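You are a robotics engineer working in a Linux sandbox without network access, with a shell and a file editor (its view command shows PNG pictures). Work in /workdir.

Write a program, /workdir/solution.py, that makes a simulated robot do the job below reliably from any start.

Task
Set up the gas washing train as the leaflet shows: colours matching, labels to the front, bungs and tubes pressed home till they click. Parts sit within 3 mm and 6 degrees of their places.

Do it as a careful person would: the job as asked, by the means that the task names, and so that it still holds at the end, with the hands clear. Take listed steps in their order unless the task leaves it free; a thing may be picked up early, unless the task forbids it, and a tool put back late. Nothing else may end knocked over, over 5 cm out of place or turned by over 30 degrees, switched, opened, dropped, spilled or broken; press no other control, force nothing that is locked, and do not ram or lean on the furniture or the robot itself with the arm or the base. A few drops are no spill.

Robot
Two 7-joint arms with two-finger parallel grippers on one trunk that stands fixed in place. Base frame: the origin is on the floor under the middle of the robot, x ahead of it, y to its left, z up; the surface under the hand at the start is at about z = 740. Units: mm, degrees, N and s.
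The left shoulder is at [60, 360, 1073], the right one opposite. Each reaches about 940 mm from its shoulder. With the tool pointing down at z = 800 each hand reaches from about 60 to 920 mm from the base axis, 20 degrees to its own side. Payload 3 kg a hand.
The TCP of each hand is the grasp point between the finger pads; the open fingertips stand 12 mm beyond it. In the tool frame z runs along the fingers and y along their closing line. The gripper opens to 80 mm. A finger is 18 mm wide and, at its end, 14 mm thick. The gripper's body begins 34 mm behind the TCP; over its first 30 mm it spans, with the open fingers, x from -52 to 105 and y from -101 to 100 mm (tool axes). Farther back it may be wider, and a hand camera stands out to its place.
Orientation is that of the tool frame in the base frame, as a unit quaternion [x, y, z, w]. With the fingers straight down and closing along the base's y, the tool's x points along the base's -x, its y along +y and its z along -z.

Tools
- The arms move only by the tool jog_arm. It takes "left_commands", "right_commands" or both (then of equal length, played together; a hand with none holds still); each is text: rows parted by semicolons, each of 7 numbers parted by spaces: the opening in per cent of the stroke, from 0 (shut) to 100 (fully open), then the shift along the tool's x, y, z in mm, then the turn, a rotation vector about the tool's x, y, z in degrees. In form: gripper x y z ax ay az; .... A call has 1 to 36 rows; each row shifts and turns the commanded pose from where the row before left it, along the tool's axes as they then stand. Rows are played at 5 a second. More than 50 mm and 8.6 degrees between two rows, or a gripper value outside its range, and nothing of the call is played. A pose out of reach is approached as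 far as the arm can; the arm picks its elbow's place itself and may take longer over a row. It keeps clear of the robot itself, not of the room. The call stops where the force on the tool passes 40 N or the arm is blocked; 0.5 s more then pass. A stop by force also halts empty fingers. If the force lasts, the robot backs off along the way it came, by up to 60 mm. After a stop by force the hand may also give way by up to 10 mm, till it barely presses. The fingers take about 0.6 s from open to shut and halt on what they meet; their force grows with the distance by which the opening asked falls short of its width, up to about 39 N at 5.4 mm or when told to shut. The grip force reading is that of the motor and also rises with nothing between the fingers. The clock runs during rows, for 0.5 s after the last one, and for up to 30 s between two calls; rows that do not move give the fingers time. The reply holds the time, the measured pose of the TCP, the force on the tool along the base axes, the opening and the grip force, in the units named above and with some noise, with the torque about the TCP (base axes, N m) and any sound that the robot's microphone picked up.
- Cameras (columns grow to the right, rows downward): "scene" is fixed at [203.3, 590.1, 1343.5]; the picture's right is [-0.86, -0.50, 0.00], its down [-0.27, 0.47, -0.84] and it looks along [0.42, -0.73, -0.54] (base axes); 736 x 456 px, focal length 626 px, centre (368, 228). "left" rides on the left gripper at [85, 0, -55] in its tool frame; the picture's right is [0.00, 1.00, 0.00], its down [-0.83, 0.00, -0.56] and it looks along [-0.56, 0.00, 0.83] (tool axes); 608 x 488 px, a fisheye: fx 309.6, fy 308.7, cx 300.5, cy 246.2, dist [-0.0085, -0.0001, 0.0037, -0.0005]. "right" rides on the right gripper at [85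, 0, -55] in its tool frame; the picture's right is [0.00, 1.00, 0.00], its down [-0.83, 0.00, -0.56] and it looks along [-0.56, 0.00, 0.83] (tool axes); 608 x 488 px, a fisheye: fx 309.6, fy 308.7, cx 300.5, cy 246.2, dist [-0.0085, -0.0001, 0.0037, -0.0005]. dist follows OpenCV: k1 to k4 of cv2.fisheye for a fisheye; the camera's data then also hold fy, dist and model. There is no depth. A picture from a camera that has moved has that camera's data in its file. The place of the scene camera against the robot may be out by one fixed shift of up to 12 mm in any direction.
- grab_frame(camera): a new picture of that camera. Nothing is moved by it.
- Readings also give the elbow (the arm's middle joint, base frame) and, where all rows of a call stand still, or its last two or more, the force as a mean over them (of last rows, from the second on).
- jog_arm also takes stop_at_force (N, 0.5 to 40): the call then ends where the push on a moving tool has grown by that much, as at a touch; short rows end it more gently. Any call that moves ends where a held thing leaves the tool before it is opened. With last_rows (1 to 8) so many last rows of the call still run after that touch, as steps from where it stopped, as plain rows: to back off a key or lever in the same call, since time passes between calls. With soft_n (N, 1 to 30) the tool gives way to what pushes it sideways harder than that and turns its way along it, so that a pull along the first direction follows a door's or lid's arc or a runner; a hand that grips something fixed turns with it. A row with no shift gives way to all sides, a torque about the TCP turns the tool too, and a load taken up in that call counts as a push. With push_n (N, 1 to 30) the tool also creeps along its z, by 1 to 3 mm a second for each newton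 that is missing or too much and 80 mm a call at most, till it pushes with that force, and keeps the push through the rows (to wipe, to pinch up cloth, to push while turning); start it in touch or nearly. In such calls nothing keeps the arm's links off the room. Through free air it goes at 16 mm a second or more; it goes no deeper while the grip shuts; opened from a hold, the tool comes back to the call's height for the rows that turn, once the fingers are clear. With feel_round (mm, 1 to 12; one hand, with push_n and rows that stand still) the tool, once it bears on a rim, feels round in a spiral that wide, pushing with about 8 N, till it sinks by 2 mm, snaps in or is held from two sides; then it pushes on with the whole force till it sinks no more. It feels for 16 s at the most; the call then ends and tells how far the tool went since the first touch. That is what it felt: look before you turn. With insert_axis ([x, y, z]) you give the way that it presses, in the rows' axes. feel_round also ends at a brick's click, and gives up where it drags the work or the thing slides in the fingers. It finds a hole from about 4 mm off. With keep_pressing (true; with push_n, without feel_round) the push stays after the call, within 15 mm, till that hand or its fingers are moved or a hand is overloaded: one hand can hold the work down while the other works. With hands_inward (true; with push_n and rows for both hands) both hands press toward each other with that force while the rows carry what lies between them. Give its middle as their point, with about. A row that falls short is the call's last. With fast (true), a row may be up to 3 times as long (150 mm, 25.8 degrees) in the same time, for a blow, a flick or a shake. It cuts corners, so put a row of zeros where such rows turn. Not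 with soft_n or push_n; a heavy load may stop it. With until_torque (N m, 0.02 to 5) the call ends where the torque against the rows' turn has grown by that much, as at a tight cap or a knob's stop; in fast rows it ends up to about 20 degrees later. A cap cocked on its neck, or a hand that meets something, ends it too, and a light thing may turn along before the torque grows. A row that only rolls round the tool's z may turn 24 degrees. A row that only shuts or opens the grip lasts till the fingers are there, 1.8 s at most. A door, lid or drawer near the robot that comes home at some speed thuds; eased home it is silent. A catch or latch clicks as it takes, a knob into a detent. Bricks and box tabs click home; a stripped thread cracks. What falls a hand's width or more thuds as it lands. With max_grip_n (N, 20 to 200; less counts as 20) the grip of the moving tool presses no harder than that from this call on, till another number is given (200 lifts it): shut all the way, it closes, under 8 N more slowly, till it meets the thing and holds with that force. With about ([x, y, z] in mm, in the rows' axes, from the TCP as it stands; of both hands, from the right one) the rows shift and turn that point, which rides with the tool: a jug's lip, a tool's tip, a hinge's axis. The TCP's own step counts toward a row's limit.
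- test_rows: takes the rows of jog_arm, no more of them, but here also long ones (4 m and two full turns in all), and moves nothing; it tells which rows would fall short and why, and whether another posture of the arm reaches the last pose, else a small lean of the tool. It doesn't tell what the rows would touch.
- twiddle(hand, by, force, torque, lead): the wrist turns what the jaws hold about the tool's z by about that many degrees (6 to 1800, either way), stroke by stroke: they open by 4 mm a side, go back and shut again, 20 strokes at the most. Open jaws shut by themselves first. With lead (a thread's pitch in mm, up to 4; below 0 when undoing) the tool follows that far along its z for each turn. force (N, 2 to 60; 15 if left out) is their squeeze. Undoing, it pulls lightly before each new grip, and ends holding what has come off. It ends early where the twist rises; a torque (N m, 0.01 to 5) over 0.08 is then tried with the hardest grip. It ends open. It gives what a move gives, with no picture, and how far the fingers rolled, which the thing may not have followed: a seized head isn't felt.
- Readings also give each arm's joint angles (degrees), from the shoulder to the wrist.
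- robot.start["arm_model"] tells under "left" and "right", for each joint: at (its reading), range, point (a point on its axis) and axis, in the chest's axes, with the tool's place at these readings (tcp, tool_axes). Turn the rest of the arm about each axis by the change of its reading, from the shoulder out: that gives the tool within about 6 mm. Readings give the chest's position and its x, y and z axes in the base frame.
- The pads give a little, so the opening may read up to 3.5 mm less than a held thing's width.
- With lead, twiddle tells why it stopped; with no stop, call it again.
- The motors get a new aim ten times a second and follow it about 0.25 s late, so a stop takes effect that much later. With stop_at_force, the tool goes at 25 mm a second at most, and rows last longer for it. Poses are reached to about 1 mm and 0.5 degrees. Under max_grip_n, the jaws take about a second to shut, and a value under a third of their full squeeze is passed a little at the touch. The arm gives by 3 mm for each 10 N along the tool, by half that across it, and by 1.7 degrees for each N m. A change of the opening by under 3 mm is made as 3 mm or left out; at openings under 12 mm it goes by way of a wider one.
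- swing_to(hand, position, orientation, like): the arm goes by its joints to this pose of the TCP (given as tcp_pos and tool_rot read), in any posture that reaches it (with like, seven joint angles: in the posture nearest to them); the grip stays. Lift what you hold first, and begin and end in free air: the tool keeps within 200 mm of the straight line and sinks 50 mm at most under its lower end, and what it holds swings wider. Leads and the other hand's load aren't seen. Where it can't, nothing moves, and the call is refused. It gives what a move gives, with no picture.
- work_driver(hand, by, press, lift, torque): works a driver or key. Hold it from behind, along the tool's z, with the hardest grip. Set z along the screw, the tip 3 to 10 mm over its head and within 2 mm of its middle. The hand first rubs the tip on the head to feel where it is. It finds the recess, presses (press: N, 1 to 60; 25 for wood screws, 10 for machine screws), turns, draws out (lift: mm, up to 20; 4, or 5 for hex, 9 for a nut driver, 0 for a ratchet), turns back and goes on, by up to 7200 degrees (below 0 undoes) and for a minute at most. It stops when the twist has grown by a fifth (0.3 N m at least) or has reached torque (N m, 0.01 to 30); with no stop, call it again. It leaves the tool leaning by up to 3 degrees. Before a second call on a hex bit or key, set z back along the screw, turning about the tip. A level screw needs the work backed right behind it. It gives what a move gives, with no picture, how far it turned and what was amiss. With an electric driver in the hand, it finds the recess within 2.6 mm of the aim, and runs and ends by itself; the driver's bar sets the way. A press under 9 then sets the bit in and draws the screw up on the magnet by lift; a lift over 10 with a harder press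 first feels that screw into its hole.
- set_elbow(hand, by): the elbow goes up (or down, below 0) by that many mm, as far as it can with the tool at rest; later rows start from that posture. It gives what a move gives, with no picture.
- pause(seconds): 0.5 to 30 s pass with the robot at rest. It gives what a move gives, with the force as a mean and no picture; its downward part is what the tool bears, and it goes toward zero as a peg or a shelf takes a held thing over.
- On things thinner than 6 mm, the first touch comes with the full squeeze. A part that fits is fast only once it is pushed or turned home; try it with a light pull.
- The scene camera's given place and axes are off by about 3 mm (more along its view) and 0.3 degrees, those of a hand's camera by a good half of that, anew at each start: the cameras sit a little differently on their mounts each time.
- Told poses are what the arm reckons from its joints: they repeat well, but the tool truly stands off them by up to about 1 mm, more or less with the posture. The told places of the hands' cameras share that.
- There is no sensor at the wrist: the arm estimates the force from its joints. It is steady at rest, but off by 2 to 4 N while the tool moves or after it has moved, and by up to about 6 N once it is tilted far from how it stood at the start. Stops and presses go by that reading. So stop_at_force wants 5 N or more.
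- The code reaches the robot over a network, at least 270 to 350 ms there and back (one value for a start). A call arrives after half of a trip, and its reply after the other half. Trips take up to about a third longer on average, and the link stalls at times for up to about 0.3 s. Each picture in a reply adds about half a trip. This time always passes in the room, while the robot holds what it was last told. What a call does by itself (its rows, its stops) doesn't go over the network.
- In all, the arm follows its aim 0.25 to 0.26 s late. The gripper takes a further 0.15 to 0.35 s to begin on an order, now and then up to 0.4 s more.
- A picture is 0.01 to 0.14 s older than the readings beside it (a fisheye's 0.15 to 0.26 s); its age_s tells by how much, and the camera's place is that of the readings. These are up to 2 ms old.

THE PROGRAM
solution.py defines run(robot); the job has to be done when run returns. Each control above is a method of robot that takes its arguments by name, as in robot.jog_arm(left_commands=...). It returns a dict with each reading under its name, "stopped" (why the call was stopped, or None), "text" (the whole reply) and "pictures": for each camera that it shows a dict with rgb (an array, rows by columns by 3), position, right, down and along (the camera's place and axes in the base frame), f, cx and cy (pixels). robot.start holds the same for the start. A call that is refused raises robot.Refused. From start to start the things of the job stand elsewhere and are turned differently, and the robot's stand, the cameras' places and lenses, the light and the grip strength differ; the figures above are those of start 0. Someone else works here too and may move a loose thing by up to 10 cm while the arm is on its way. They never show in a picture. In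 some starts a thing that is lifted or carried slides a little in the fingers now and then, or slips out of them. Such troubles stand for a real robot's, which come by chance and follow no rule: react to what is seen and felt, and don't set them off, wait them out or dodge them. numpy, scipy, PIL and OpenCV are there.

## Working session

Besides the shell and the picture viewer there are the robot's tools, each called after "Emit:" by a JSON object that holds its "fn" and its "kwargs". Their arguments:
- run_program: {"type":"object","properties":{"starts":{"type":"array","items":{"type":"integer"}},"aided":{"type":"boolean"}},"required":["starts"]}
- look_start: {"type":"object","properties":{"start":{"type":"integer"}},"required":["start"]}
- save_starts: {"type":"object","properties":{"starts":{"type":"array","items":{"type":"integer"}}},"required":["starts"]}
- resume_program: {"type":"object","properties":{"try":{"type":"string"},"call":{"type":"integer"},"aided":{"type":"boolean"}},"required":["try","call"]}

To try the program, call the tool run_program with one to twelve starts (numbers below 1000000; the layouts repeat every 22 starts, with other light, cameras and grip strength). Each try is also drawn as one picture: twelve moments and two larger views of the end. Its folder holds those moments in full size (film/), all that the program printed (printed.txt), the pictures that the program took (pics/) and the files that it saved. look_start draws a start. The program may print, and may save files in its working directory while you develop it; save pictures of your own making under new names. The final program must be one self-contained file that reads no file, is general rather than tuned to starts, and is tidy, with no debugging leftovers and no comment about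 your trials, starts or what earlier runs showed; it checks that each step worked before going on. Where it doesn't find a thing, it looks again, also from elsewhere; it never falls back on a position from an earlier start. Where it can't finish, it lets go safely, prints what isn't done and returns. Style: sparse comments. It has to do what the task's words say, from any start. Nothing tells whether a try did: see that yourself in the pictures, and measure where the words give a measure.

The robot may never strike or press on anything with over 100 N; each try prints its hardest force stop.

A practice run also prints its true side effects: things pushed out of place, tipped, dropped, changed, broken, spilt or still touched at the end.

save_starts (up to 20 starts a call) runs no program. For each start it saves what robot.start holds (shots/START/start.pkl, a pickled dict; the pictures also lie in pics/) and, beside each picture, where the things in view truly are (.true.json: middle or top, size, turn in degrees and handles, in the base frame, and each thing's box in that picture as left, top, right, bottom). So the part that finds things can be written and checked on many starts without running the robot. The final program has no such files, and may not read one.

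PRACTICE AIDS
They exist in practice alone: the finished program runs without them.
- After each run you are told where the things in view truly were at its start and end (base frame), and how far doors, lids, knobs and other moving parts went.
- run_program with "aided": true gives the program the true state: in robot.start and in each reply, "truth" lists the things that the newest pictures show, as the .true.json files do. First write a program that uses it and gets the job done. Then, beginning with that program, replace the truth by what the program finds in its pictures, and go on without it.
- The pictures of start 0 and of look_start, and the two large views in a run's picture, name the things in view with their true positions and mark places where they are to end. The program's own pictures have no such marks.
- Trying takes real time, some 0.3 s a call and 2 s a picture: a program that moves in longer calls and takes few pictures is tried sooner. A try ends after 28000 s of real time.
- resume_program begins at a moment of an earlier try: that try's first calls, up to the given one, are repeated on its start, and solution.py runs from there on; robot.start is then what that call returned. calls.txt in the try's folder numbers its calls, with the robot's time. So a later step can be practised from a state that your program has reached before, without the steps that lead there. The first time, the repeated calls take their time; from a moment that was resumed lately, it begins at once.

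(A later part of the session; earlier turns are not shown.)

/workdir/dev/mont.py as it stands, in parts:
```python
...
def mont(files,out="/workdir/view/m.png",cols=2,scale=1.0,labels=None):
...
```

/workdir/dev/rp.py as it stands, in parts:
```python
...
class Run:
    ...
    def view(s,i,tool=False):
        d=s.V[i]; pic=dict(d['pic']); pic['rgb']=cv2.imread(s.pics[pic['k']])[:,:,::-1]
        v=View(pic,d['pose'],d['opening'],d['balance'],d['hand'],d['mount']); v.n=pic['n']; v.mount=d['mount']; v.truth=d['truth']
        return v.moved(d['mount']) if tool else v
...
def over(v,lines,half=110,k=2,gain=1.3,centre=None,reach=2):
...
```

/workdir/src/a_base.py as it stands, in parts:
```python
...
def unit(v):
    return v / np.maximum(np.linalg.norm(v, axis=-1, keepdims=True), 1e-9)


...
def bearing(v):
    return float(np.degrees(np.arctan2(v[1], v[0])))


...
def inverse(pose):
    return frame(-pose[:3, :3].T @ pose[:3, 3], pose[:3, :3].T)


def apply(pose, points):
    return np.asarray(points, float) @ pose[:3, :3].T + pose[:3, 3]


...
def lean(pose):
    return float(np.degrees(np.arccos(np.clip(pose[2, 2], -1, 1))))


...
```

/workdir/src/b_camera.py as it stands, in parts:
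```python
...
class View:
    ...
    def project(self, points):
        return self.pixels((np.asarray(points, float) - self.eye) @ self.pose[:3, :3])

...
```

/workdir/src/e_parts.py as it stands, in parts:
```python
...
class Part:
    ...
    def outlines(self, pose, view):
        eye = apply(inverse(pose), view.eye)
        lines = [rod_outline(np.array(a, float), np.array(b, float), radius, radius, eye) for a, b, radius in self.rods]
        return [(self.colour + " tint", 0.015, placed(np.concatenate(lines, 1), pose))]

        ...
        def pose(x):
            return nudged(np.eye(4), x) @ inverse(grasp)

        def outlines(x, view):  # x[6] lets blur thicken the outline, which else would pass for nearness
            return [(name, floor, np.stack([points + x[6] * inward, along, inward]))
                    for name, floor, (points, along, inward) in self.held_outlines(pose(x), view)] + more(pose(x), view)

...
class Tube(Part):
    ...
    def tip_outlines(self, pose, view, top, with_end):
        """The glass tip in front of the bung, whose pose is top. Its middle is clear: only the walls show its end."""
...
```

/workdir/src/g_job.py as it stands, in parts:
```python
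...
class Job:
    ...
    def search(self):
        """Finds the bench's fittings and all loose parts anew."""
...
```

```bash
cd /workdir && cat > dev/pr.py <<'E'
import sys,re,glob
for d in sorted(sum((glob.glob(f'/workdir/runs/{a}*') for a in sys.argv[2:]),[])):
    L=open(d+'/log.txt').read().split('\n'); name=''; buf=[]
    for l in L:
        if 'MOVE' in l: name=' '.join(l.split()[3:6])
        if l.startswith('#') and ' lower ' in l: buf=[]
        m=re.search(r' p\[(.*?)\] w(\S+) F\[(.*?)\]',l)
        if m: p=eval(m[1]); F=eval(m[3]); buf.append((p,F,'snap' in l,l.count('snap'),m[2]))
        if l.startswith('#') and ' press ' in l and sys.argv[1] in name:
            print(d[-7:],name[:12],'w',buf[0][4],f'z{buf[0][0][2]}',' '.join(f"{F[2]:.0f}{'*'*n}"+(f'({p[2]-q[2]:.1f})' if abs(p[2]-q[2])>0.55 else '') for (p,F,s,n,w),(q,*_) in zip(buf,buf[:1]+buf)),'lat',max(round((F[0]**2+F[1]**2)**.5) for p,F,*_ in buf))
E
python3 dev/pr.py link 020 022; python3 dev/pr.py bung 022 | head -14; python3 dev/pr.py tube 022 | grep dry;  python3 dev/pr.py funnel 022
```

```text
start47 blue link tu w 10.8 z877.5 2 6 9 10 12 14 17 20*(-0.6) 23 24 28 30 1(0.6) lat 11
start47 yellow link  w 10.8 z875.9 7 10 12 14 17 18 23 24 25 28 29(-0.6) 29(-0.6) 29*(-2.2) 30 33 -1 lat 8
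start48 blue link tu w 10.4 z876.4 10 12(-0.6) 14 17 19 22 24 26 30 30*(-1.2) 29(-2.5) 30 34 4 lat 5
start48 yellow link  w 10.6 z878.0 6 9 11 12 14 17 18 23 24 27* 30 32 34 2 lat 5
start44 blue link tu w 10.5 z875.5 8 10 14 15 18 20 22 25 26 28(-0.8) 28(-1.8) 30 32 34 4 lat 8
start44 yellow link  w 10.5 z876.6 9 12 15 16 18 20 24 25 29 31 33*(-0.9) 5 lat 9
start45 blue link tu w 10.3 z878.0 5 7 9(-0.9) 12 14 16 18 21 23 25 27 29*(-1.0) 31 32(-0.7) 1 lat 9
start45 yellow link  w 10.4 z877.1 6 9 10 15 16 18 20 23 24 26 28*(-0.8) 30 32 0 lat 9
start49 blue link tu w 10.6 z876.5 5 7 8 11 12 15 17 20 22 23 25*(-0.6) 26 29 28(-2.2) 28 32 -1(1.0) lat 7
start49 yellow link  w 10.6 z876.3 1 5 7 9 12 14 15 19 20 22 24 25 30*(-0.6) 29 32 -0 lat 8
start50 blue link tu w 10.7 z876.5 8 10 14 16 16*(-0.8) 17 22 23 24 28 30 32 2 lat 11
start50 yellow link  w 10.4 z877.1 6 8 9 14 16 17 20 21 26 28 27* 30 33 4 lat 9
start51 blue link tu w 10.5 z876.6 9 11 14 15 19 20 24 24 26 29* 32 8 lat 9
start52 blue link tu w 10.6 z876.4 6 8 9 12 14 16 20 21 25 26 28 28(-1.6) 26*(-2.4) 28 31 34 -2(0.6) lat 7
start52 yellow link  w 10.4 z877.6 3 5 8 9 11 13 16 18 22 24 28 29*(-0.7) 30 32 -2(0.8) lat 5
start64 blue link tu w 10.5 z876.4 4 6(-0.6) 9 11 14 15 17 21 22 25 26 28 32* 4 lat 10
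start64 yellow link  w 10.5 z876.6 9 10 13 16 18 19 22 24 26 29 32*(-0.6) 6 lat 9
start44 red bung lef w 37.1 z847.0 8 10 10 14 16 19 20 20*(-1.0) 3 lat 4
start44 blue bung ri w 37.1 z847.6 6 8 12 13 17 17 21 22*(-1.1) 4 lat 7
start44 yellow bung  w 37.1 z847.2 10 12 14 15 19 23 22*(-1.2) 5 lat 5
start45 red bung rig w 37.2 z848.4 2 5 7 11 12 14 16 19 22*(-1.4) 1 lat 7
start45 blue bung ri w 37.0 z847.1 5 7 9 12 14 15 18 20*(-1.4) 4 lat 3
start45 yellow bung  w 37.0 z846.9 7 8 10 13 14 19 22 22*(-1.2) 2 lat 7
start46 red bung lef w 37.3 z846.9 9 12 13 16 19 20 23 23*(-1.1) 5 lat 6
start46 blue bung ri w 37.0 z846.5 7 8 11 13 14 16 19 20 21*(-1.2) 2 lat 4
start46 yellow bung  w 37.3 z847.5 5 7 10 12 16 17 19 22 22*(-1.2) 3 lat 6
start49 red bung lef w 37.1 z847.2 7 9 12 14 16 18 21 23*(-0.7) 3 lat 6
start49 blue bung ri w 37.1 z847.0 4 8 9 10 14 17 17 21 22*(-1.1) 3 lat 7
start49 yellow bung  w 37.1 z847.7 4 8 10 11 14 16 20 20*(-1.0) 2 lat 5
start50 red bung lef w 37.1 z846.4 8 11 13 14 19 21 21 26*(-1.0) 5 lat 7
start50 blue bung ri w 37.1 z847.7 7 8 11 12 14 17 19 20 22*(-0.9) 1 lat 3
start44 drying tube  w 17.3 z903.7 3 5 7 9 10 14 16*(-1.0) 3 lat 4
start45 drying tube  w 17.2 z904.1 1 4 6 8 10 13 13 15*(-0.9) -1 lat 4
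start46 drying tube  w 17.3 z904.7 7 10 10 14 17 17*(-1.0) 6 lat 2
start49 drying tube  w 17.3 z904.3 4 7 8 10 10*(-0.6) 1 lat 3
start50 drying tube  w 17.1 z903.7 4 7 9 13 14 17 19*(-1.0) 4 lat 4
start52 drying tube  w 17.2 z904.7 4 7 9 10 14 15 15*(-0.8) 2 lat 3
start64 drying tube  w 17.4 z904.8 10 12 14*(-0.9) 8 lat 2
start44 thistle funn w 28.9 z909.2 5 7 10 12 15 16*(-0.9) 2 lat 2
start45 thistle funn w 28.9 z908.4 2 3 4 7 9 15*(-0.8) 0 lat 4
start46 thistle funn w 28.9 z908.8 11 13 15 17 20*(-0.8) 7 lat 4
start49 thistle funn w 29.0 z909.4 4 6 8 10 14 14*(-0.9) -0 lat 3
start50 thistle funn w 28.7 z908.2 5 10 12 14 19 20*(-0.8) 3 lat 4
start51 thistle funn w 29.4 z909.2 7 8 12 14 15*(-1.0) 5 lat 4
start52 thistle funn w 28.8 z908.9 4 8 10 13 14*(-0.8) 2 lat 2
start64 thistle funn w 28.8 z908.1 7 11 14 16 18*(-0.9) 4 lat 3
```

```bash
cd /workdir && export OMP_NUM_THREADS=1 && cat > dev/t27.py <<'E'
from rp import *
np.set_printoptions(precision=1,suppress=True,linewidth=170,sign=' ')
NAMES={'red bottle':'generator bottle','blue bottle':'wash bottle','yellow bottle':'trap bottle'}
MID={'Link':(0,0,-51),'Funnel':(0,0,-0.5),'DryingTube':(0,0,22),'Bung':(0,0,-13),'Bottle':(0,0,42)}
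for d in sorted(sum((glob.glob(f'/workdir/runs/{a}*') for a in sys.argv[2:]),[])):
  R=Run(d.split('/')[-1]); last=None
  for f in R.fits:
    if sys.argv[1] not in f[1]: continue
    if f[0]=='held': last=f
    if f[0]=='home' and len(f[2])==(1 if isinstance(R.parts[f[1]],Tube) else 2):
        p=R.parts[f[1]]; v=R.V[f[2][-1]]; T=v['truth']; tool=v['pose']@inverse(v['mount']); est=tool@inverse(last[4][0])
        los=unit((apply(est,p.tip)-v['pose'][:3,3])*(1,1,0)); B=np.array([los,np.cross(Z,los),Z])
        t=T.get(NAMES.get(p.name,p.name)); s=T.get(NAMES.get(f[5][-1][0],f[5][-1][0])) if f[5] else None
        if t is None: continue
        print(d[-2:],v['pic']['n'],v['hand'][0],p.name[:8],'los%4.0f'%bearing(los),'held',B@(apply(est,MID[type(p).__name__])-t['centre']),'tilt %.1f/%d'%(lean(est),t['tilt']),
          *(('seat',(B@(f[5][-1][1][:3,3]-s['centre']))[:2]) if s else ()))
E
python3 dev/t27.py funnel 022_start44 022_start45 022_start5 022_start64; python3 dev/t27.py drying 022
```

```text
44 310 l thistle  los-165 held [-0.7  0.2 -0.5] tilt 1.1/1 seat [-1.3 -0.6]
44 319 l thistle  los-165 held [-2.  -0.4  0.7] tilt 0.3/2 seat [-1.4 -0.8]
44 329 l thistle  los-165 held [-1.9  0.2 -0.1] tilt 0.9/1 seat [-1.2 -0.2]
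44 338 l thistle  los-165 held [-2.1  0.2 -0.3] tilt 0.8/2 seat [-2.3 -1.1]
45 398 r thistle  los 135 held [-1.9 -0.2 -0.6] tilt 0.6/1 seat [-1.8 -0.2]
45 407 r thistle  los 135 held [-2.5  0.3  0.3] tilt 0.2/3 seat [-1.8 -0.3]
45 417 r thistle  los 135 held [-3.8 -0.2  1.1] tilt 0.7/4 seat [-1.8 -0.5]
45 427 r thistle  los 135 held [-3.9  0.3  1.4] tilt 0.6/4 seat [-1.5 -0.3]
45 437 r thistle  los 135 held [-4.8  0.3  1.3] tilt 0.7/4 seat [-1. -0.]
45 501 r thistle  los 135 held [-0.8  0.1 -0.3] tilt 0.8/1 seat [-1.2  0.4]
45 511 r thistle  los 135 held [-1.4 -0.2 -0.4] tilt 0.3/2 seat [-1.1  0.1]
45 520 r thistle  los 135 held [-2.7 -0.6  0.1] tilt 1.0/3 seat [-1.4  0.5]
45 530 r thistle  los 135 held [-2.6  0.2 -0. ] tilt 0.8/2 seat [-0.9  0.2]
50 385 l thistle  los 180 held [ 1.1 -0.1 -1.4] tilt 0.7/1 seat [-0.3 -0.6]
50 394 l thistle  los-180 held [ 0.9 -0.  -1.1] tilt 0.2/1 seat [-0.2 -0.7]
50 403 l thistle  los-180 held [ 1.5 -0.5 -1.5] tilt 0.5/1 seat [-0.4 -0.6]
50 412 l thistle  los 180 held [ 1.8 -0.7 -2.1] tilt 0.3/0 seat [-0.9 -0.7]
51 304 r thistle  los 150 held [ 0.1 -1.6 -0.8] tilt 3.4/2 seat [ 0.7 -1.5]
51 306 r thistle  los 150 held [ 0.8 -1.3 -0.9] tilt 0.8/2 seat [ 0.7 -1.4]
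51 316 r thistle  los 150 held [ 2.  -1.5 -1.6] tilt 1.2/1 seat [ 0.2 -0.8]
51 325 r thistle  los 150 held [ 1.1 -0.9 -1.2] tilt 1.0/1 seat [-0.6 -0.6]
51 335 r thistle  los 150 held [ 2.  -1.6 -0.9] tilt 1.9/1 seat [ 0.1 -0.8]
51 337 r thistle  los 150 held [ 1.4 -0.9 -1.5] tilt 0.4/2 seat [ 0.3 -0.5]
52 348 l thistle  los 151 held [ 1.3 -1.1 -0.6] tilt 2.1/1 seat [-1.3  1.4]
52 350 l thistle  los 152 held [ 1.2 -1.   0.8] tilt 0.4/1 seat [-1.3  1.4]
52 360 l thistle  los 151 held [ 0.6 -0.5 -0. ] tilt 3.3/2 seat [-1.3  1.4]
52 362 l thistle  los 152 held [ 0.6 -0.9  0.4] tilt 0.2/2 seat [-1.3  1.5]
52 372 l thistle  los 151 held [-0.6 -1.8  0.9] tilt 1.2/1 seat [-1.3  1.4]
52 382 l thistle  los 152 held [-1.1 -1.   0.2] tilt 1.8/0 seat [-1.3  1.4]
52 384 l thistle  los 152 held [-0.7 -1.1  0.8] tilt 0.3/2 seat [-1.3  1.5]
64 426 l thistle  los-179 held [ 0.9  0.6 -0.4] tilt 1.2/1 seat [ 0.3  1.1]
64 436 l thistle  los-179 held [ 1.1  0.8 -1. ] tilt 0.4/1 seat [ 0.1  0.8]
64 446 l thistle  los-179 held [ 1.   0.6 -0.5] tilt 0.2/1 seat [ 0.  1.]
64 456 l thistle  los-179 held [ 1.8  1.2 -0.9] tilt 0.4/1 seat [ 0.2  1.1]
44 367 l drying t los -60 held [-0.4  0.5  0.4] tilt 1.4/0 seat [-0.7  0.7]
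45 559 l drying t los-121 held [ 3.  -0.8 -0.2] tilt 2.1/2 seat [-3.6 -1.8]
45 569 l drying t los-121 held [ 3.4 -0.4 -0.4] tilt 1.8/1 seat [-4.4 -2.3]
45 579 l drying t los-121 held [ 2.1 -0.1 -0.3] tilt 1.5/1 seat [-3.8 -0.4]
45 588 l drying t los-121 held [ 1.8 -0.1 -0.7] tilt 0.8/0 seat [-3.7 -0.7]
46 597 l drying t los -32 held [ 1.1  0.7 -0.2] tilt 1.3/0 seat [ 0.1 -0. ]
49 526 l drying t los -60 held [ 0.5  1.2 -0.4] tilt 2.2/1 seat [ 0.5  1.4]
49 536 l drying t los -60 held [ 0.8  1.2 -1.2] tilt 1.4/1 seat [ 0.2  0.6]
49 545 l drying t los -61 held [ 0.7  1.3 -0.9] tilt 0.1/2 seat [-0.2  0.9]
49 555 l drying t los -61 held [ 0.5  0.8 -0.7] tilt 0.5/2 seat [-0.2  0.6]
50 441 l drying t los 152 held [ 0.1 -0.2  0.5] tilt 1.7/2 seat [-1.2 -0.1]
50 451 l drying t los 153 held [ 0.2 -1.   0.9] tilt 2.2/3 seat [-1.3 -0.3]
50 461 l drying t los 150 held [ 0.7 -0.6 -0. ] tilt 2.9/2 seat [-1.2 -0.8]
50 463 l drying t los 150 held [ 0.2 -0.5  0.5] tilt 0.2/1 seat [-0.8 -1.1]
50 473 l drying t los 153 held [ 0.4 -0.9  0.3] tilt 1.9/2 seat [-0.6 -0.9]
52 415 l drying t los  61 held [ 1.2 -0.4 -0.1] tilt 3.2/3 seat [ 0.  -0.8]
52 417 l drying t los  61 held [ 1.3 -0.5  0.6] tilt 0.5/1 seat [ 0.4 -0.8]
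64 485 l drying t los 136 held [-0.4  1.2  0.8] tilt 2.4/4 seat [-1.3  0.7]
64 487 l drying t los 136 held [-0.5  0.5  0.7] tilt 0.3/2 seat [-1.2  0.6]
64 496 l drying t los 136 held [-1.1  0.6  0. ] tilt 3.0/5 seat [-1.7  0.9]
64 498 l drying t los 136 held [-0.8  1.   0.1] tilt 0.2/2 seat [-1.3  0.7]
64 508 l drying t los 135 held [-0.6  0.9  0.5] tilt 2.5/5 seat [-1.4  0.9]
64 510 l drying t los 136 held [-1.3  0.6  0.5] tilt 0.4/2 seat [-1.5  0.8]
64 520 l drying t los 136 held [-0.6  1.2  0.1] tilt 3.0/6 seat [-1.2  1.6]
64 522 l drying t los 136 held [-1.6  0.8  0.4] tilt 0.5/2 seat [-0.7  1.3]
```

```bash
cd /workdir && export OMP_NUM_THREADS=1 && cat > dev/t28.py <<'E'
from rp import *
ims=[];lab=[]
for a in sys.argv[1:]:
  run,n=a.split(':'); R=Run(run)
  fs=[f for f in R.fits if R.V[f[2][-1]]['pic']['n']==int(n)]; h=[f for f in fs if f[0]=='held'][-1]; f=fs[-1]
  p=R.parts[f[1]]; v=R.view(f[2][-1]); pose=v.pose@inverse(v.mount)@inverse(h[4][0]); b,x=p.seats[-1]; top=f[5][-1][1]
  L=p.tip_outlines(pose,v,top,True)+b.outlines(top,v,(x,))
  ims.append(over(v,L,half=50,k=4,gain=1.1,centre=v.project([top[:3,3]])[0])); lab.append(a[-6:])
mont(ims,cols=4,labels=lab)
E
python3 dev/t28.py 022_start44:310 022_start44:319 022_start45:398 022_start45:417 022_start50:385 022_start64:426 022_start45:559 022_start64:498
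```

```text
(no output)
```

View /workdir/view/m.png

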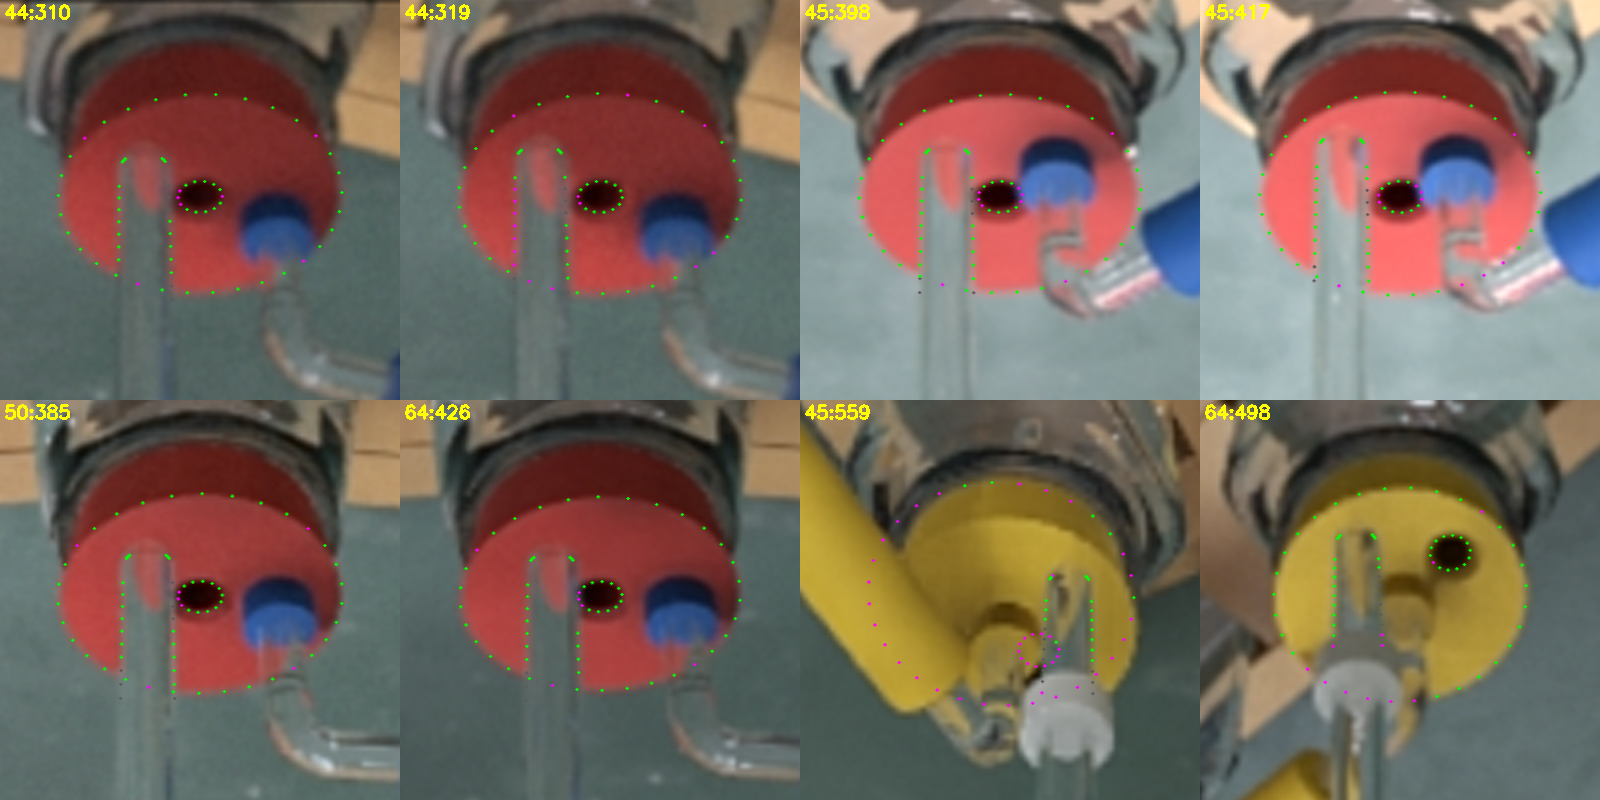

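```bash
cd /workdir && ./lg 022_start51 83 98 190; echo; ./lg 022_start51 244 251 190; echo; ./lg 022_start64 130 150 170 | grep -v held; ./lg 022_start64 168 173 190; echo; ./lg 022_start46 47 52
```

```text
83 jog l  p[586.0,11.1,876.7] w60.9 F[1.8,1.0,0.8]  
#83 === MOVE yellow bottle left fit 3.24 tool [633.2 321.7 797.0 y61.4 l180.0] to [584.8 -80.2 803.0 y-179.8 l180.0] cpu39
84 jog l  p[665.9,303.8,871.0] w79.7 F[2.1,-0.2,-0.2]  
86 jog l  p[599.3,339.5,871.4] w79.7 F[1.8,1.0,-0.4]  
#87 refit yellow bottle 2 [633.2 321.5 740.0 y151.4 l0.0] 0.74 0.91 T[633,323,782] y151 l0
88 jog l  p[599.2,339.6,871.4] w65.8 F[2.1,0.2,-0.3]  
89 jog l  p[632.7,321.8,870.6] w65.8 F[-1.4,1.6,-0.3]  
90 jog l  p[632.4,321.9,821.9] w65.8 F[2.2,1.0,1.7]  
#91 refit yellow bottle 3 [633.2 321.5 740.0 y151.3 l0.0] 0.68 0.74 T[633,323,782] y151 l0
92 jog l stop=9 p[632.6,322.0,796.9] w65.8 F[1.2,-0.1,3.1]  
93 jog l  p[632.5,322.1,796.5] w49.8 F[1.1,0.0,2.3]  
94 jog l stop=14 p[632.4,321.5,826.7] w49.8 F[-0.2,0.0,-0.4]  
95 jog l  p[630.8,307.1,902.2] w12.4 F[0.3,0.4,0.1] STOP4 the held thing left the tool; the commanded pose is now the measured one 
#95 !!! TROUBLE the arm was stopped on its way
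96 jog l stop=14 p[630.8,306.7,922.1] w0.0 F[-0.2,1.1,-1.9]  
97 jog l  p[633.3,321.6,826.7] w0.0 F[0.9,0.6,0.9]  
#97 !!! TROUBLE the yellow bottle slipped out
98 jog l  p[439.6,350.3,1099.6] w0.0 F[1.8,-0.7,0.1]  

244 jog r  p[750.9,-317.2,776.5] w46.8 F[1.2,0.0,3.2]  
#245 refit thistle funnel 3 [744.2 -237.2 750.1 y-84.3 l85.0] 0.45 0.71 T[744,-238,749] y168 l85
246 jog r stop=9 p[750.5,-300.4,757.2] w46.8 F[1.4,0.4,2.3]  
247 jog r  p[750.5,-300.2,756.9] w29.1 F[1.4,0.6,2.3]  
248 jog r stop=14 p[750.7,-300.2,786.4] w29.1 F[-0.2,0.2,1.8]  
249 jog r  p[712.0,-222.9,838.0] w0.0 F[1.2,-1.3,2.0] STOP8 the held thing left the tool; the commanded pose is now the measured one 
#249 !!! TROUBLE the thistle funnel slipped out
250 jog r  p[712.7,-223.2,837.7] w10.0 F[0.4,-1.2,2.9]  
251 jog r stop=14 p[717.2,-238.4,907.0] w10.0 F[-0.5,-0.2,2.0]  

#130 refit yellow bottle 3 [472.2 -10.6 740.0 y-178.4 l0.0] 0.70 0.78 T[471,-11,782] y-179 l0
131 jog l stop=9 p[472.7,-10.8,796.7] w65.7 F[-1.1,0.5,1.3]  
132 jog l  p[472.4,-10.4,796.6] w49.9 F[0.5,0.2,0.6]  
133 jog l stop=14 p[472.1,-10.5,827.1] w49.9 F[-1.1,0.8,-0.6]  
134 jog l  p[634.5,-9.5,838.1] w49.6 F[-0.7,0.6,-1.1]  
136 jog l  p[634.9,-67.8,837.4] w49.6 F[-0.5,0.8,-0.8]  
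#137 home yellow bottle [634.9 -29.0 746.0 y-89.8 l0.0] vs tray [0.2,1.0]
138 jog l  p[637.1,-29.7,836.0] w49.3 F[0.2,-2.2,4.4]  
140 jog l  p[641.5,-29.9,833.5] w49.3 F[-0.6,-1.6,19.2]  
141 jog l  p[641.3,-29.7,833.5] w49.3 F[1.5,-2.7,26.2]  
142 jog l stop=7 p[642.0,-29.5,833.3] w49.3 F[0.6,0.2,3.0] STOP3 force
#142 lower 30.91 True
#143 feel ['the left tool went since the first touch: [2.4,1.5,-5.4]']
144 jog l stop=7 p[644.9,-29.1,827.3] w49.3 F[-1.1,-0.2,0.9] STOP3 force
#144 lower 24.91 True
145 jog l stop=14 p[643.7,-28.3,834.2] w49.3 F[-0.4,0.5,-1.6]  
146 jog l  p[639.3,-9.4,837.8] w49.3 F[-0.2,0.6,-1.2]  
148 jog l  p[637.8,-67.1,837.0] w49.3 F[-0.7,0.0,-1.0]  
#149 home yellow bottle [634.8 -29.8 746.0 y-89.8 l0.0] vs tray [0.2,0.2]
150 jog l  p[638.4,-29.6,832.3] w49.3 F[-0.7,-0.5,-0.5]  
168 jog l stop=7 p[640.4,-26.8,827.9] w49.3 F[-0.1,-4.9,1.6] STOP3 force
#168 lower 27.31 True
169 jog l stop=14 p[639.7,-26.2,831.1] w49.3 F[-1.1,-5.1,-1.3]  
170 jog l  p[638.2,-16.3,838.8] w49.0 F[1.9,-18.3,1.7]  
#170 !!! TROUBLE the arm was stopped on its way
171 jog l stop=14 p[638.8,-8.3,856.4] w48.0 F[-0.7,-0.6,-0.8]  
172 jog l  p[472.5,-11.4,826.4] w48.0 F[-0.9,0.3,1.1]  
173 jog l stop=8 p[473.2,-11.6,815.3] w48.0 F[-0.6,-1.5,2.4] STOP9 force

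47 jog r stop=14 p[631.7,-321.4,827.2] w49.7 F[-0.1,-0.7,-2.2]  
48 jog r  p[470.5,-42.1,826.6] w43.5 F[3.0,-2.7,9.7]  
49 swi r  p[470.6,-41.8,826.3] w43.5 F[0.9,-0.8,-0.3]  
50 jog r  p[452.3,-10.4,826.2] w43.5 F[1.4,-0.8,7.8]  
51 jog r stop=7 p[451.5,-10.4,826.1] w43.5 F[2.5,-0.5,0.3] STOP2 force
#51 lower 29.10 True
52 jog r  p[450.9,-10.5,825.9] w60.5 F[0.4,0.0,-0.8]  
```

```bash
cd /workdir && ./lg 022_start46 244 302 150 | grep -v -E 'held.* 1 '; ./lg 022_start45 36 41; ./lg 022_start49 36 45;  ./lg 022_start45 76 90 | grep '#'
```

```text
244 jog l  p[864.8,127.3,930.4] w28.6 F[0.8,-0.4,1.2]  
245 jog l  p[864.6,127.3,881.0] w28.6 F[-1.1,0.3,2.0]  
#246 refit blue link tube 3 [873.8 128.3 856.0 y-82.4 l0.0] 0.63 0.79 T[873,128,805] y-82 l0
247 jog l stop=9 p[873.1,129.1,857.3] w28.6 F[-0.5,0.5,1.4]  
248 jog l  p[873.1,129.0,857.8] w10.5 F[-0.4,0.5,1.9]  
249 jog l stop=14 p[873.1,128.8,951.0] w10.5 F[1.1,0.2,0.0]  
250 jog l  p[721.7,101.5,971.4] w10.5 F[1.9,-0.8,1.4]  
252 jog l  p[646.7,100.7,972.2] w10.5 F[0.9,0.2,1.8]  
#253 held blue link tube 2 [-0.4,0.0,1.2,-2.7,1.6,0.1] tip [2.6,4.8,3.9] 0.60
#253 home blue link tube [685.7 100.9 874.0 y-90.3 l0.0] vs tray [0.5,1.2]
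254 jog l  p[694.9,114.5,966.2] w10.5 F[-2.1,-1.5,1.5]  
#255 home blue link tube [685.6 100.9 874.0 y-90.3 l0.0] vs tray [0.4,1.2]
256 jog l  p[694.3,113.8,968.1] w10.5 F[-0.6,-0.8,2.7]  
#257 home blue link tube [685.9 101.1 874.0 y-90.2 l0.0] vs tray [0.7,1.4]
258 jog l  p[685.0,102.3,961.1] w10.5 F[-0.2,-0.2,2.7]  
259 jog l stop=7 p[684.4,101.7,904.9] w10.5 F[0.0,-0.7,3.5] STOP26 force
#259 lower 27.42 True
260 jog l stop=14 p[684.1,101.9,971.3] w10.5 F[-0.3,0.9,-0.6]  
261 jog l  p[721.9,101.9,974.2] w10.5 F[-1.3,0.8,0.7]  
263 jog l  p[646.3,101.3,974.0] w10.5 F[0.6,1.1,1.1]  
#264 held blue link tube 2 [0.1,-0.0,-0.9,-0.3,1.9,0.0] tip [3.5,0.5,0.5] 0.64
#264 home blue link tube [685.8 101.0 874.0 y-90.0 l0.0] vs tray [0.6,1.3]
265 jog l  p[694.0,114.2,966.9] w10.5 F[-0.3,-0.9,2.4]  
#266 home blue link tube [685.7 101.1 874.0 y-89.8 l0.0] vs tray [0.4,1.4]
267 jog l  p[685.3,102.8,960.4] w10.5 F[2.0,1.1,1.7]  
268 jog l  p[684.8,102.7,960.4] w10.5 F[2.0,1.0,1.5]  
269 jog l stop=7 p[685.7,102.8,950.3] w10.5 F[-0.5,0.0,3.4] STOP10 force
#269 lower 73.85 True
270 jog l stop=14 p[685.2,101.9,969.1] w10.5 F[-0.4,-0.8,1.8]  
271 jog l  p[722.2,100.6,972.0] w10.5 F[-1.2,0.3,1.6]  
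273 jog l  p[645.9,101.3,973.9] w10.5 F[-1.1,0.2,1.5]  
#274 held blue link tube 2 [-0.1,0.0,0.1,0.6,0.0,0.6] tip [0.3,-1.5,-0.2] 0.66
#274 home blue link tube [685.8 101.1 874.0 y-90.0 l0.0] vs tray [0.6,1.4]
275 jog l  p[694.8,114.0,966.2] w10.5 F[-0.2,0.6,1.4]  
#276 home blue link tube [685.9 101.0 874.0 y-90.1 l0.0] vs tray [0.7,1.3]
277 jog l  p[685.3,103.8,960.4] w10.5 F[0.4,0.3,2.0]  
278 jog l  p[685.1,104.9,959.2] w10.5 F[0.7,-0.2,2.2]  
279 jog l stop=7 p[685.5,105.1,949.8] w10.5 F[-1.1,-0.8,3.7] STOP9 force
#279 lower 73.72 True
280 jog l stop=14 p[685.4,104.5,968.8] w10.5 F[0.1,-0.1,-0.5]  
281 jog l  p[721.8,100.6,971.5] w10.5 F[1.0,-0.3,0.0]  
283 jog l  p[646.3,100.7,971.7] w10.5 F[0.5,-0.1,0.9]  
#284 held blue link tube 2 [-0.2,0.0,0.5,1.1,-0.7,0.4] tip [-1.4,-2.4,-0.6] 0.63
#284 home blue link tube [685.8 101.1 874.0 y-90.0 l0.0] vs tray [0.6,1.4]
285 jog l  p[694.5,113.5,967.6] w10.5 F[0.5,0.6,0.3]  
#286 home blue link tube [685.8 101.1 874.0 y-90.0 l0.0] vs tray [0.6,1.4]
287 jog l  p[685.4,101.5,960.2] w10.5 F[0.9,3.0,1.1]  
288 jog l  p[684.9,99.4,960.7] w10.5 F[0.8,3.4,1.2]  
289 jog l stop=7 p[685.6,99.2,951.6] w10.5 F[-0.1,3.3,2.9] STOP8 force
#289 lower 75.36 True
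290 jog l stop=14 p[685.2,98.8,969.1] w10.5 F[0.5,-1.0,0.6]  
291 jog l  p[721.8,100.6,972.0] w10.5 F[-2.2,-0.4,1.4]  
293 jog l  p[646.6,101.2,972.5] w10.5 F[1.5,-0.3,2.0]  
#294 held blue link tube 2 [-0.2,0.0,0.4,0.1,1.1,0.4] tip [2.1,-0.5,1.0] 0.67
#294 home blue link tube [685.8 101.1 874.0 y-90.0 l0.0] vs tray [0.6,1.4]
295 jog l  p[695.1,113.9,966.0] w10.5 F[-0.5,0.3,0.5]  
#296 home blue link tube [685.9 101.0 874.0 y-90.1 l0.0] vs tray [0.6,1.3]
297 jog l  p[685.1,107.1,960.0] w10.5 F[1.2,-0.9,1.6]  
298 jog l stop=7 p[684.9,106.7,932.6] w10.5 F[-1.5,0.2,0.8] STOP14 force
#298 lower 56.38 True
299 jog l stop=14 p[684.7,106.7,968.5] w10.5 F[0.0,0.5,0.7]  
#299 !!! TROUBLE the blue link tube doesn't go in
300 jog l stop=14 p[685.4,107.1,989.5] w10.5 F[-0.9,1.1,-0.3]  
301 jog l  p[873.5,127.7,950.1] w10.5 F[-0.1,0.3,0.9]  
302 jog l stop=8 p[872.7,128.3,938.9] w10.5 F[1.4,-0.4,1.8] STOP9 force
36 jog r  p[440.4,-350.3,1099.5] w80.0 F[-1.1,-1.5,0.4]  
#36 === MOVE thistle funnel right aside 5.57 tool [716.2 123.1 758.7 y149.4 l156.0] to [604.7 -360.2 758.7 y21.3 l156.0] cpu33
37 jog r  p[697.5,32.5,832.8] w80.0 F[-1.2,1.3,0.6]  
39 jog r  p[734.7,97.9,887.5] w80.0 F[-1.3,-0.5,1.2]  
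#40 refit thistle funnel 2 [728.6 61.3 750.1 y97.4 l85.0] 0.30 0.62 T[728,61,749] y-9 l85
#40 !!! TROUBLE the thistle funnel isn't where it was
41 jog r  p[735.5,98.1,886.8] w80.0 F[-1.0,1.0,0.4]  
36 jog r  p[440.4,-350.1,1099.9] w80.0 F[0.3,0.0,-1.1]  
#36 === MOVE thistle funnel left aside 3.29 tool [755.4 94.0 757.5 y166.8 l180.0] to [603.5 279.1 757.5 y-154.0 l180.0] cpu36
37 jog l  p[742.3,188.3,833.8] w80.0 F[0.0,0.2,-1.3]  
39 jog l  p[724.9,114.7,832.4] w80.0 F[-1.7,0.0,0.5]  
#40 refit thistle funnel 2 [733.2 151.2 750.1 y-70.1 l85.0] 0.48 0.75 T[732,151,749] y38 l85
41 jog l  p[725.0,114.9,832.4] w55.0 F[-1.5,0.2,0.4]  
42 jog l  p[753.9,93.3,832.3] w55.0 F[-0.4,-0.4,-1.1]  
43 jog l  p[754.6,93.4,782.5] w55.0 F[0.5,-0.6,0.3]  
#44 refit thistle funnel 3 [733.3 151.4 750.1 y-69.9 l85.0] 0.42 0.21 T[732,151,749] y38 l85
#44 !!! TROUBLE the thistle funnel isn't where it was
45 jog l  p[754.4,93.3,782.6] w65.0 F[0.5,-0.6,-0.1]  
#76 === MOVE thistle funnel right aside 5.69 tool [716.1 123.1 758.7 y149.3 l156.0] to [604.7 -360.2 758.7 y21.3 l156.0] cpu51
#80 refit thistle funnel 2 [726.3 63.0 750.1 y98.0 l85.0] 0.55 1.00 T[728,61,749] y-9 l85
#84 refit thistle funnel 3 [725.6 63.2 750.1 y99.0 l85.0] 0.56 1.00 T[728,61,749] y-9 l85
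```

```bash
cd /workdir && wc -l src/*.py dev/*.py
```

```text
   101 src/a_base.py
   258 src/b_camera.py
   213 src/c_arm.py
   141 src/d_find.py
   387 src/e_parts.py
   285 src/f_plan.py
   305 src/g_job.py
    47 dev/cam.py
    11 dev/e1.py
    29 dev/e2.py
    18 dev/e3.py
    28 dev/e4.py
    37 dev/e5.py
    19 dev/e6.py
    27 dev/e7.py
    74 dev/hook.py
    57 dev/lib0.py
    13 dev/mont.py
    12 dev/ov.py
    39 dev/padmean.py
    10 dev/pr.py
    18 dev/rp.py
    11 dev/st.py
     9 dev/stop.py
    38 dev/sv.py
    33 dev/t1.py
    30 dev/t10.py
    19 dev/t11.py
    40 dev/t12.py
    17 dev/t13.py
    28 dev/t14.py
    23 dev/t15.py
    11 dev/t16.py
    10 dev/t17.py
    14 dev/t18.py
    14 dev/t19.py
    19 dev/t2.py
    14 dev/t20.py
     9 dev/t21.py
    12 dev/t22.py
     9 dev/t23.py
    14 dev/t24.py
    20 dev/t25.py
     9 dev/t26.py
    16 dev/t27.py
     9 dev/t28.py
    16 dev/t3.py
    31 dev/t4.py
    18 dev/t5.py
    20 dev/t6.py
     7 dev/t7.py
    10 dev/t8.py
    28 dev/t9.py
    62 dev/vis0.py
     5 dev/x1.py
  2754 total
```

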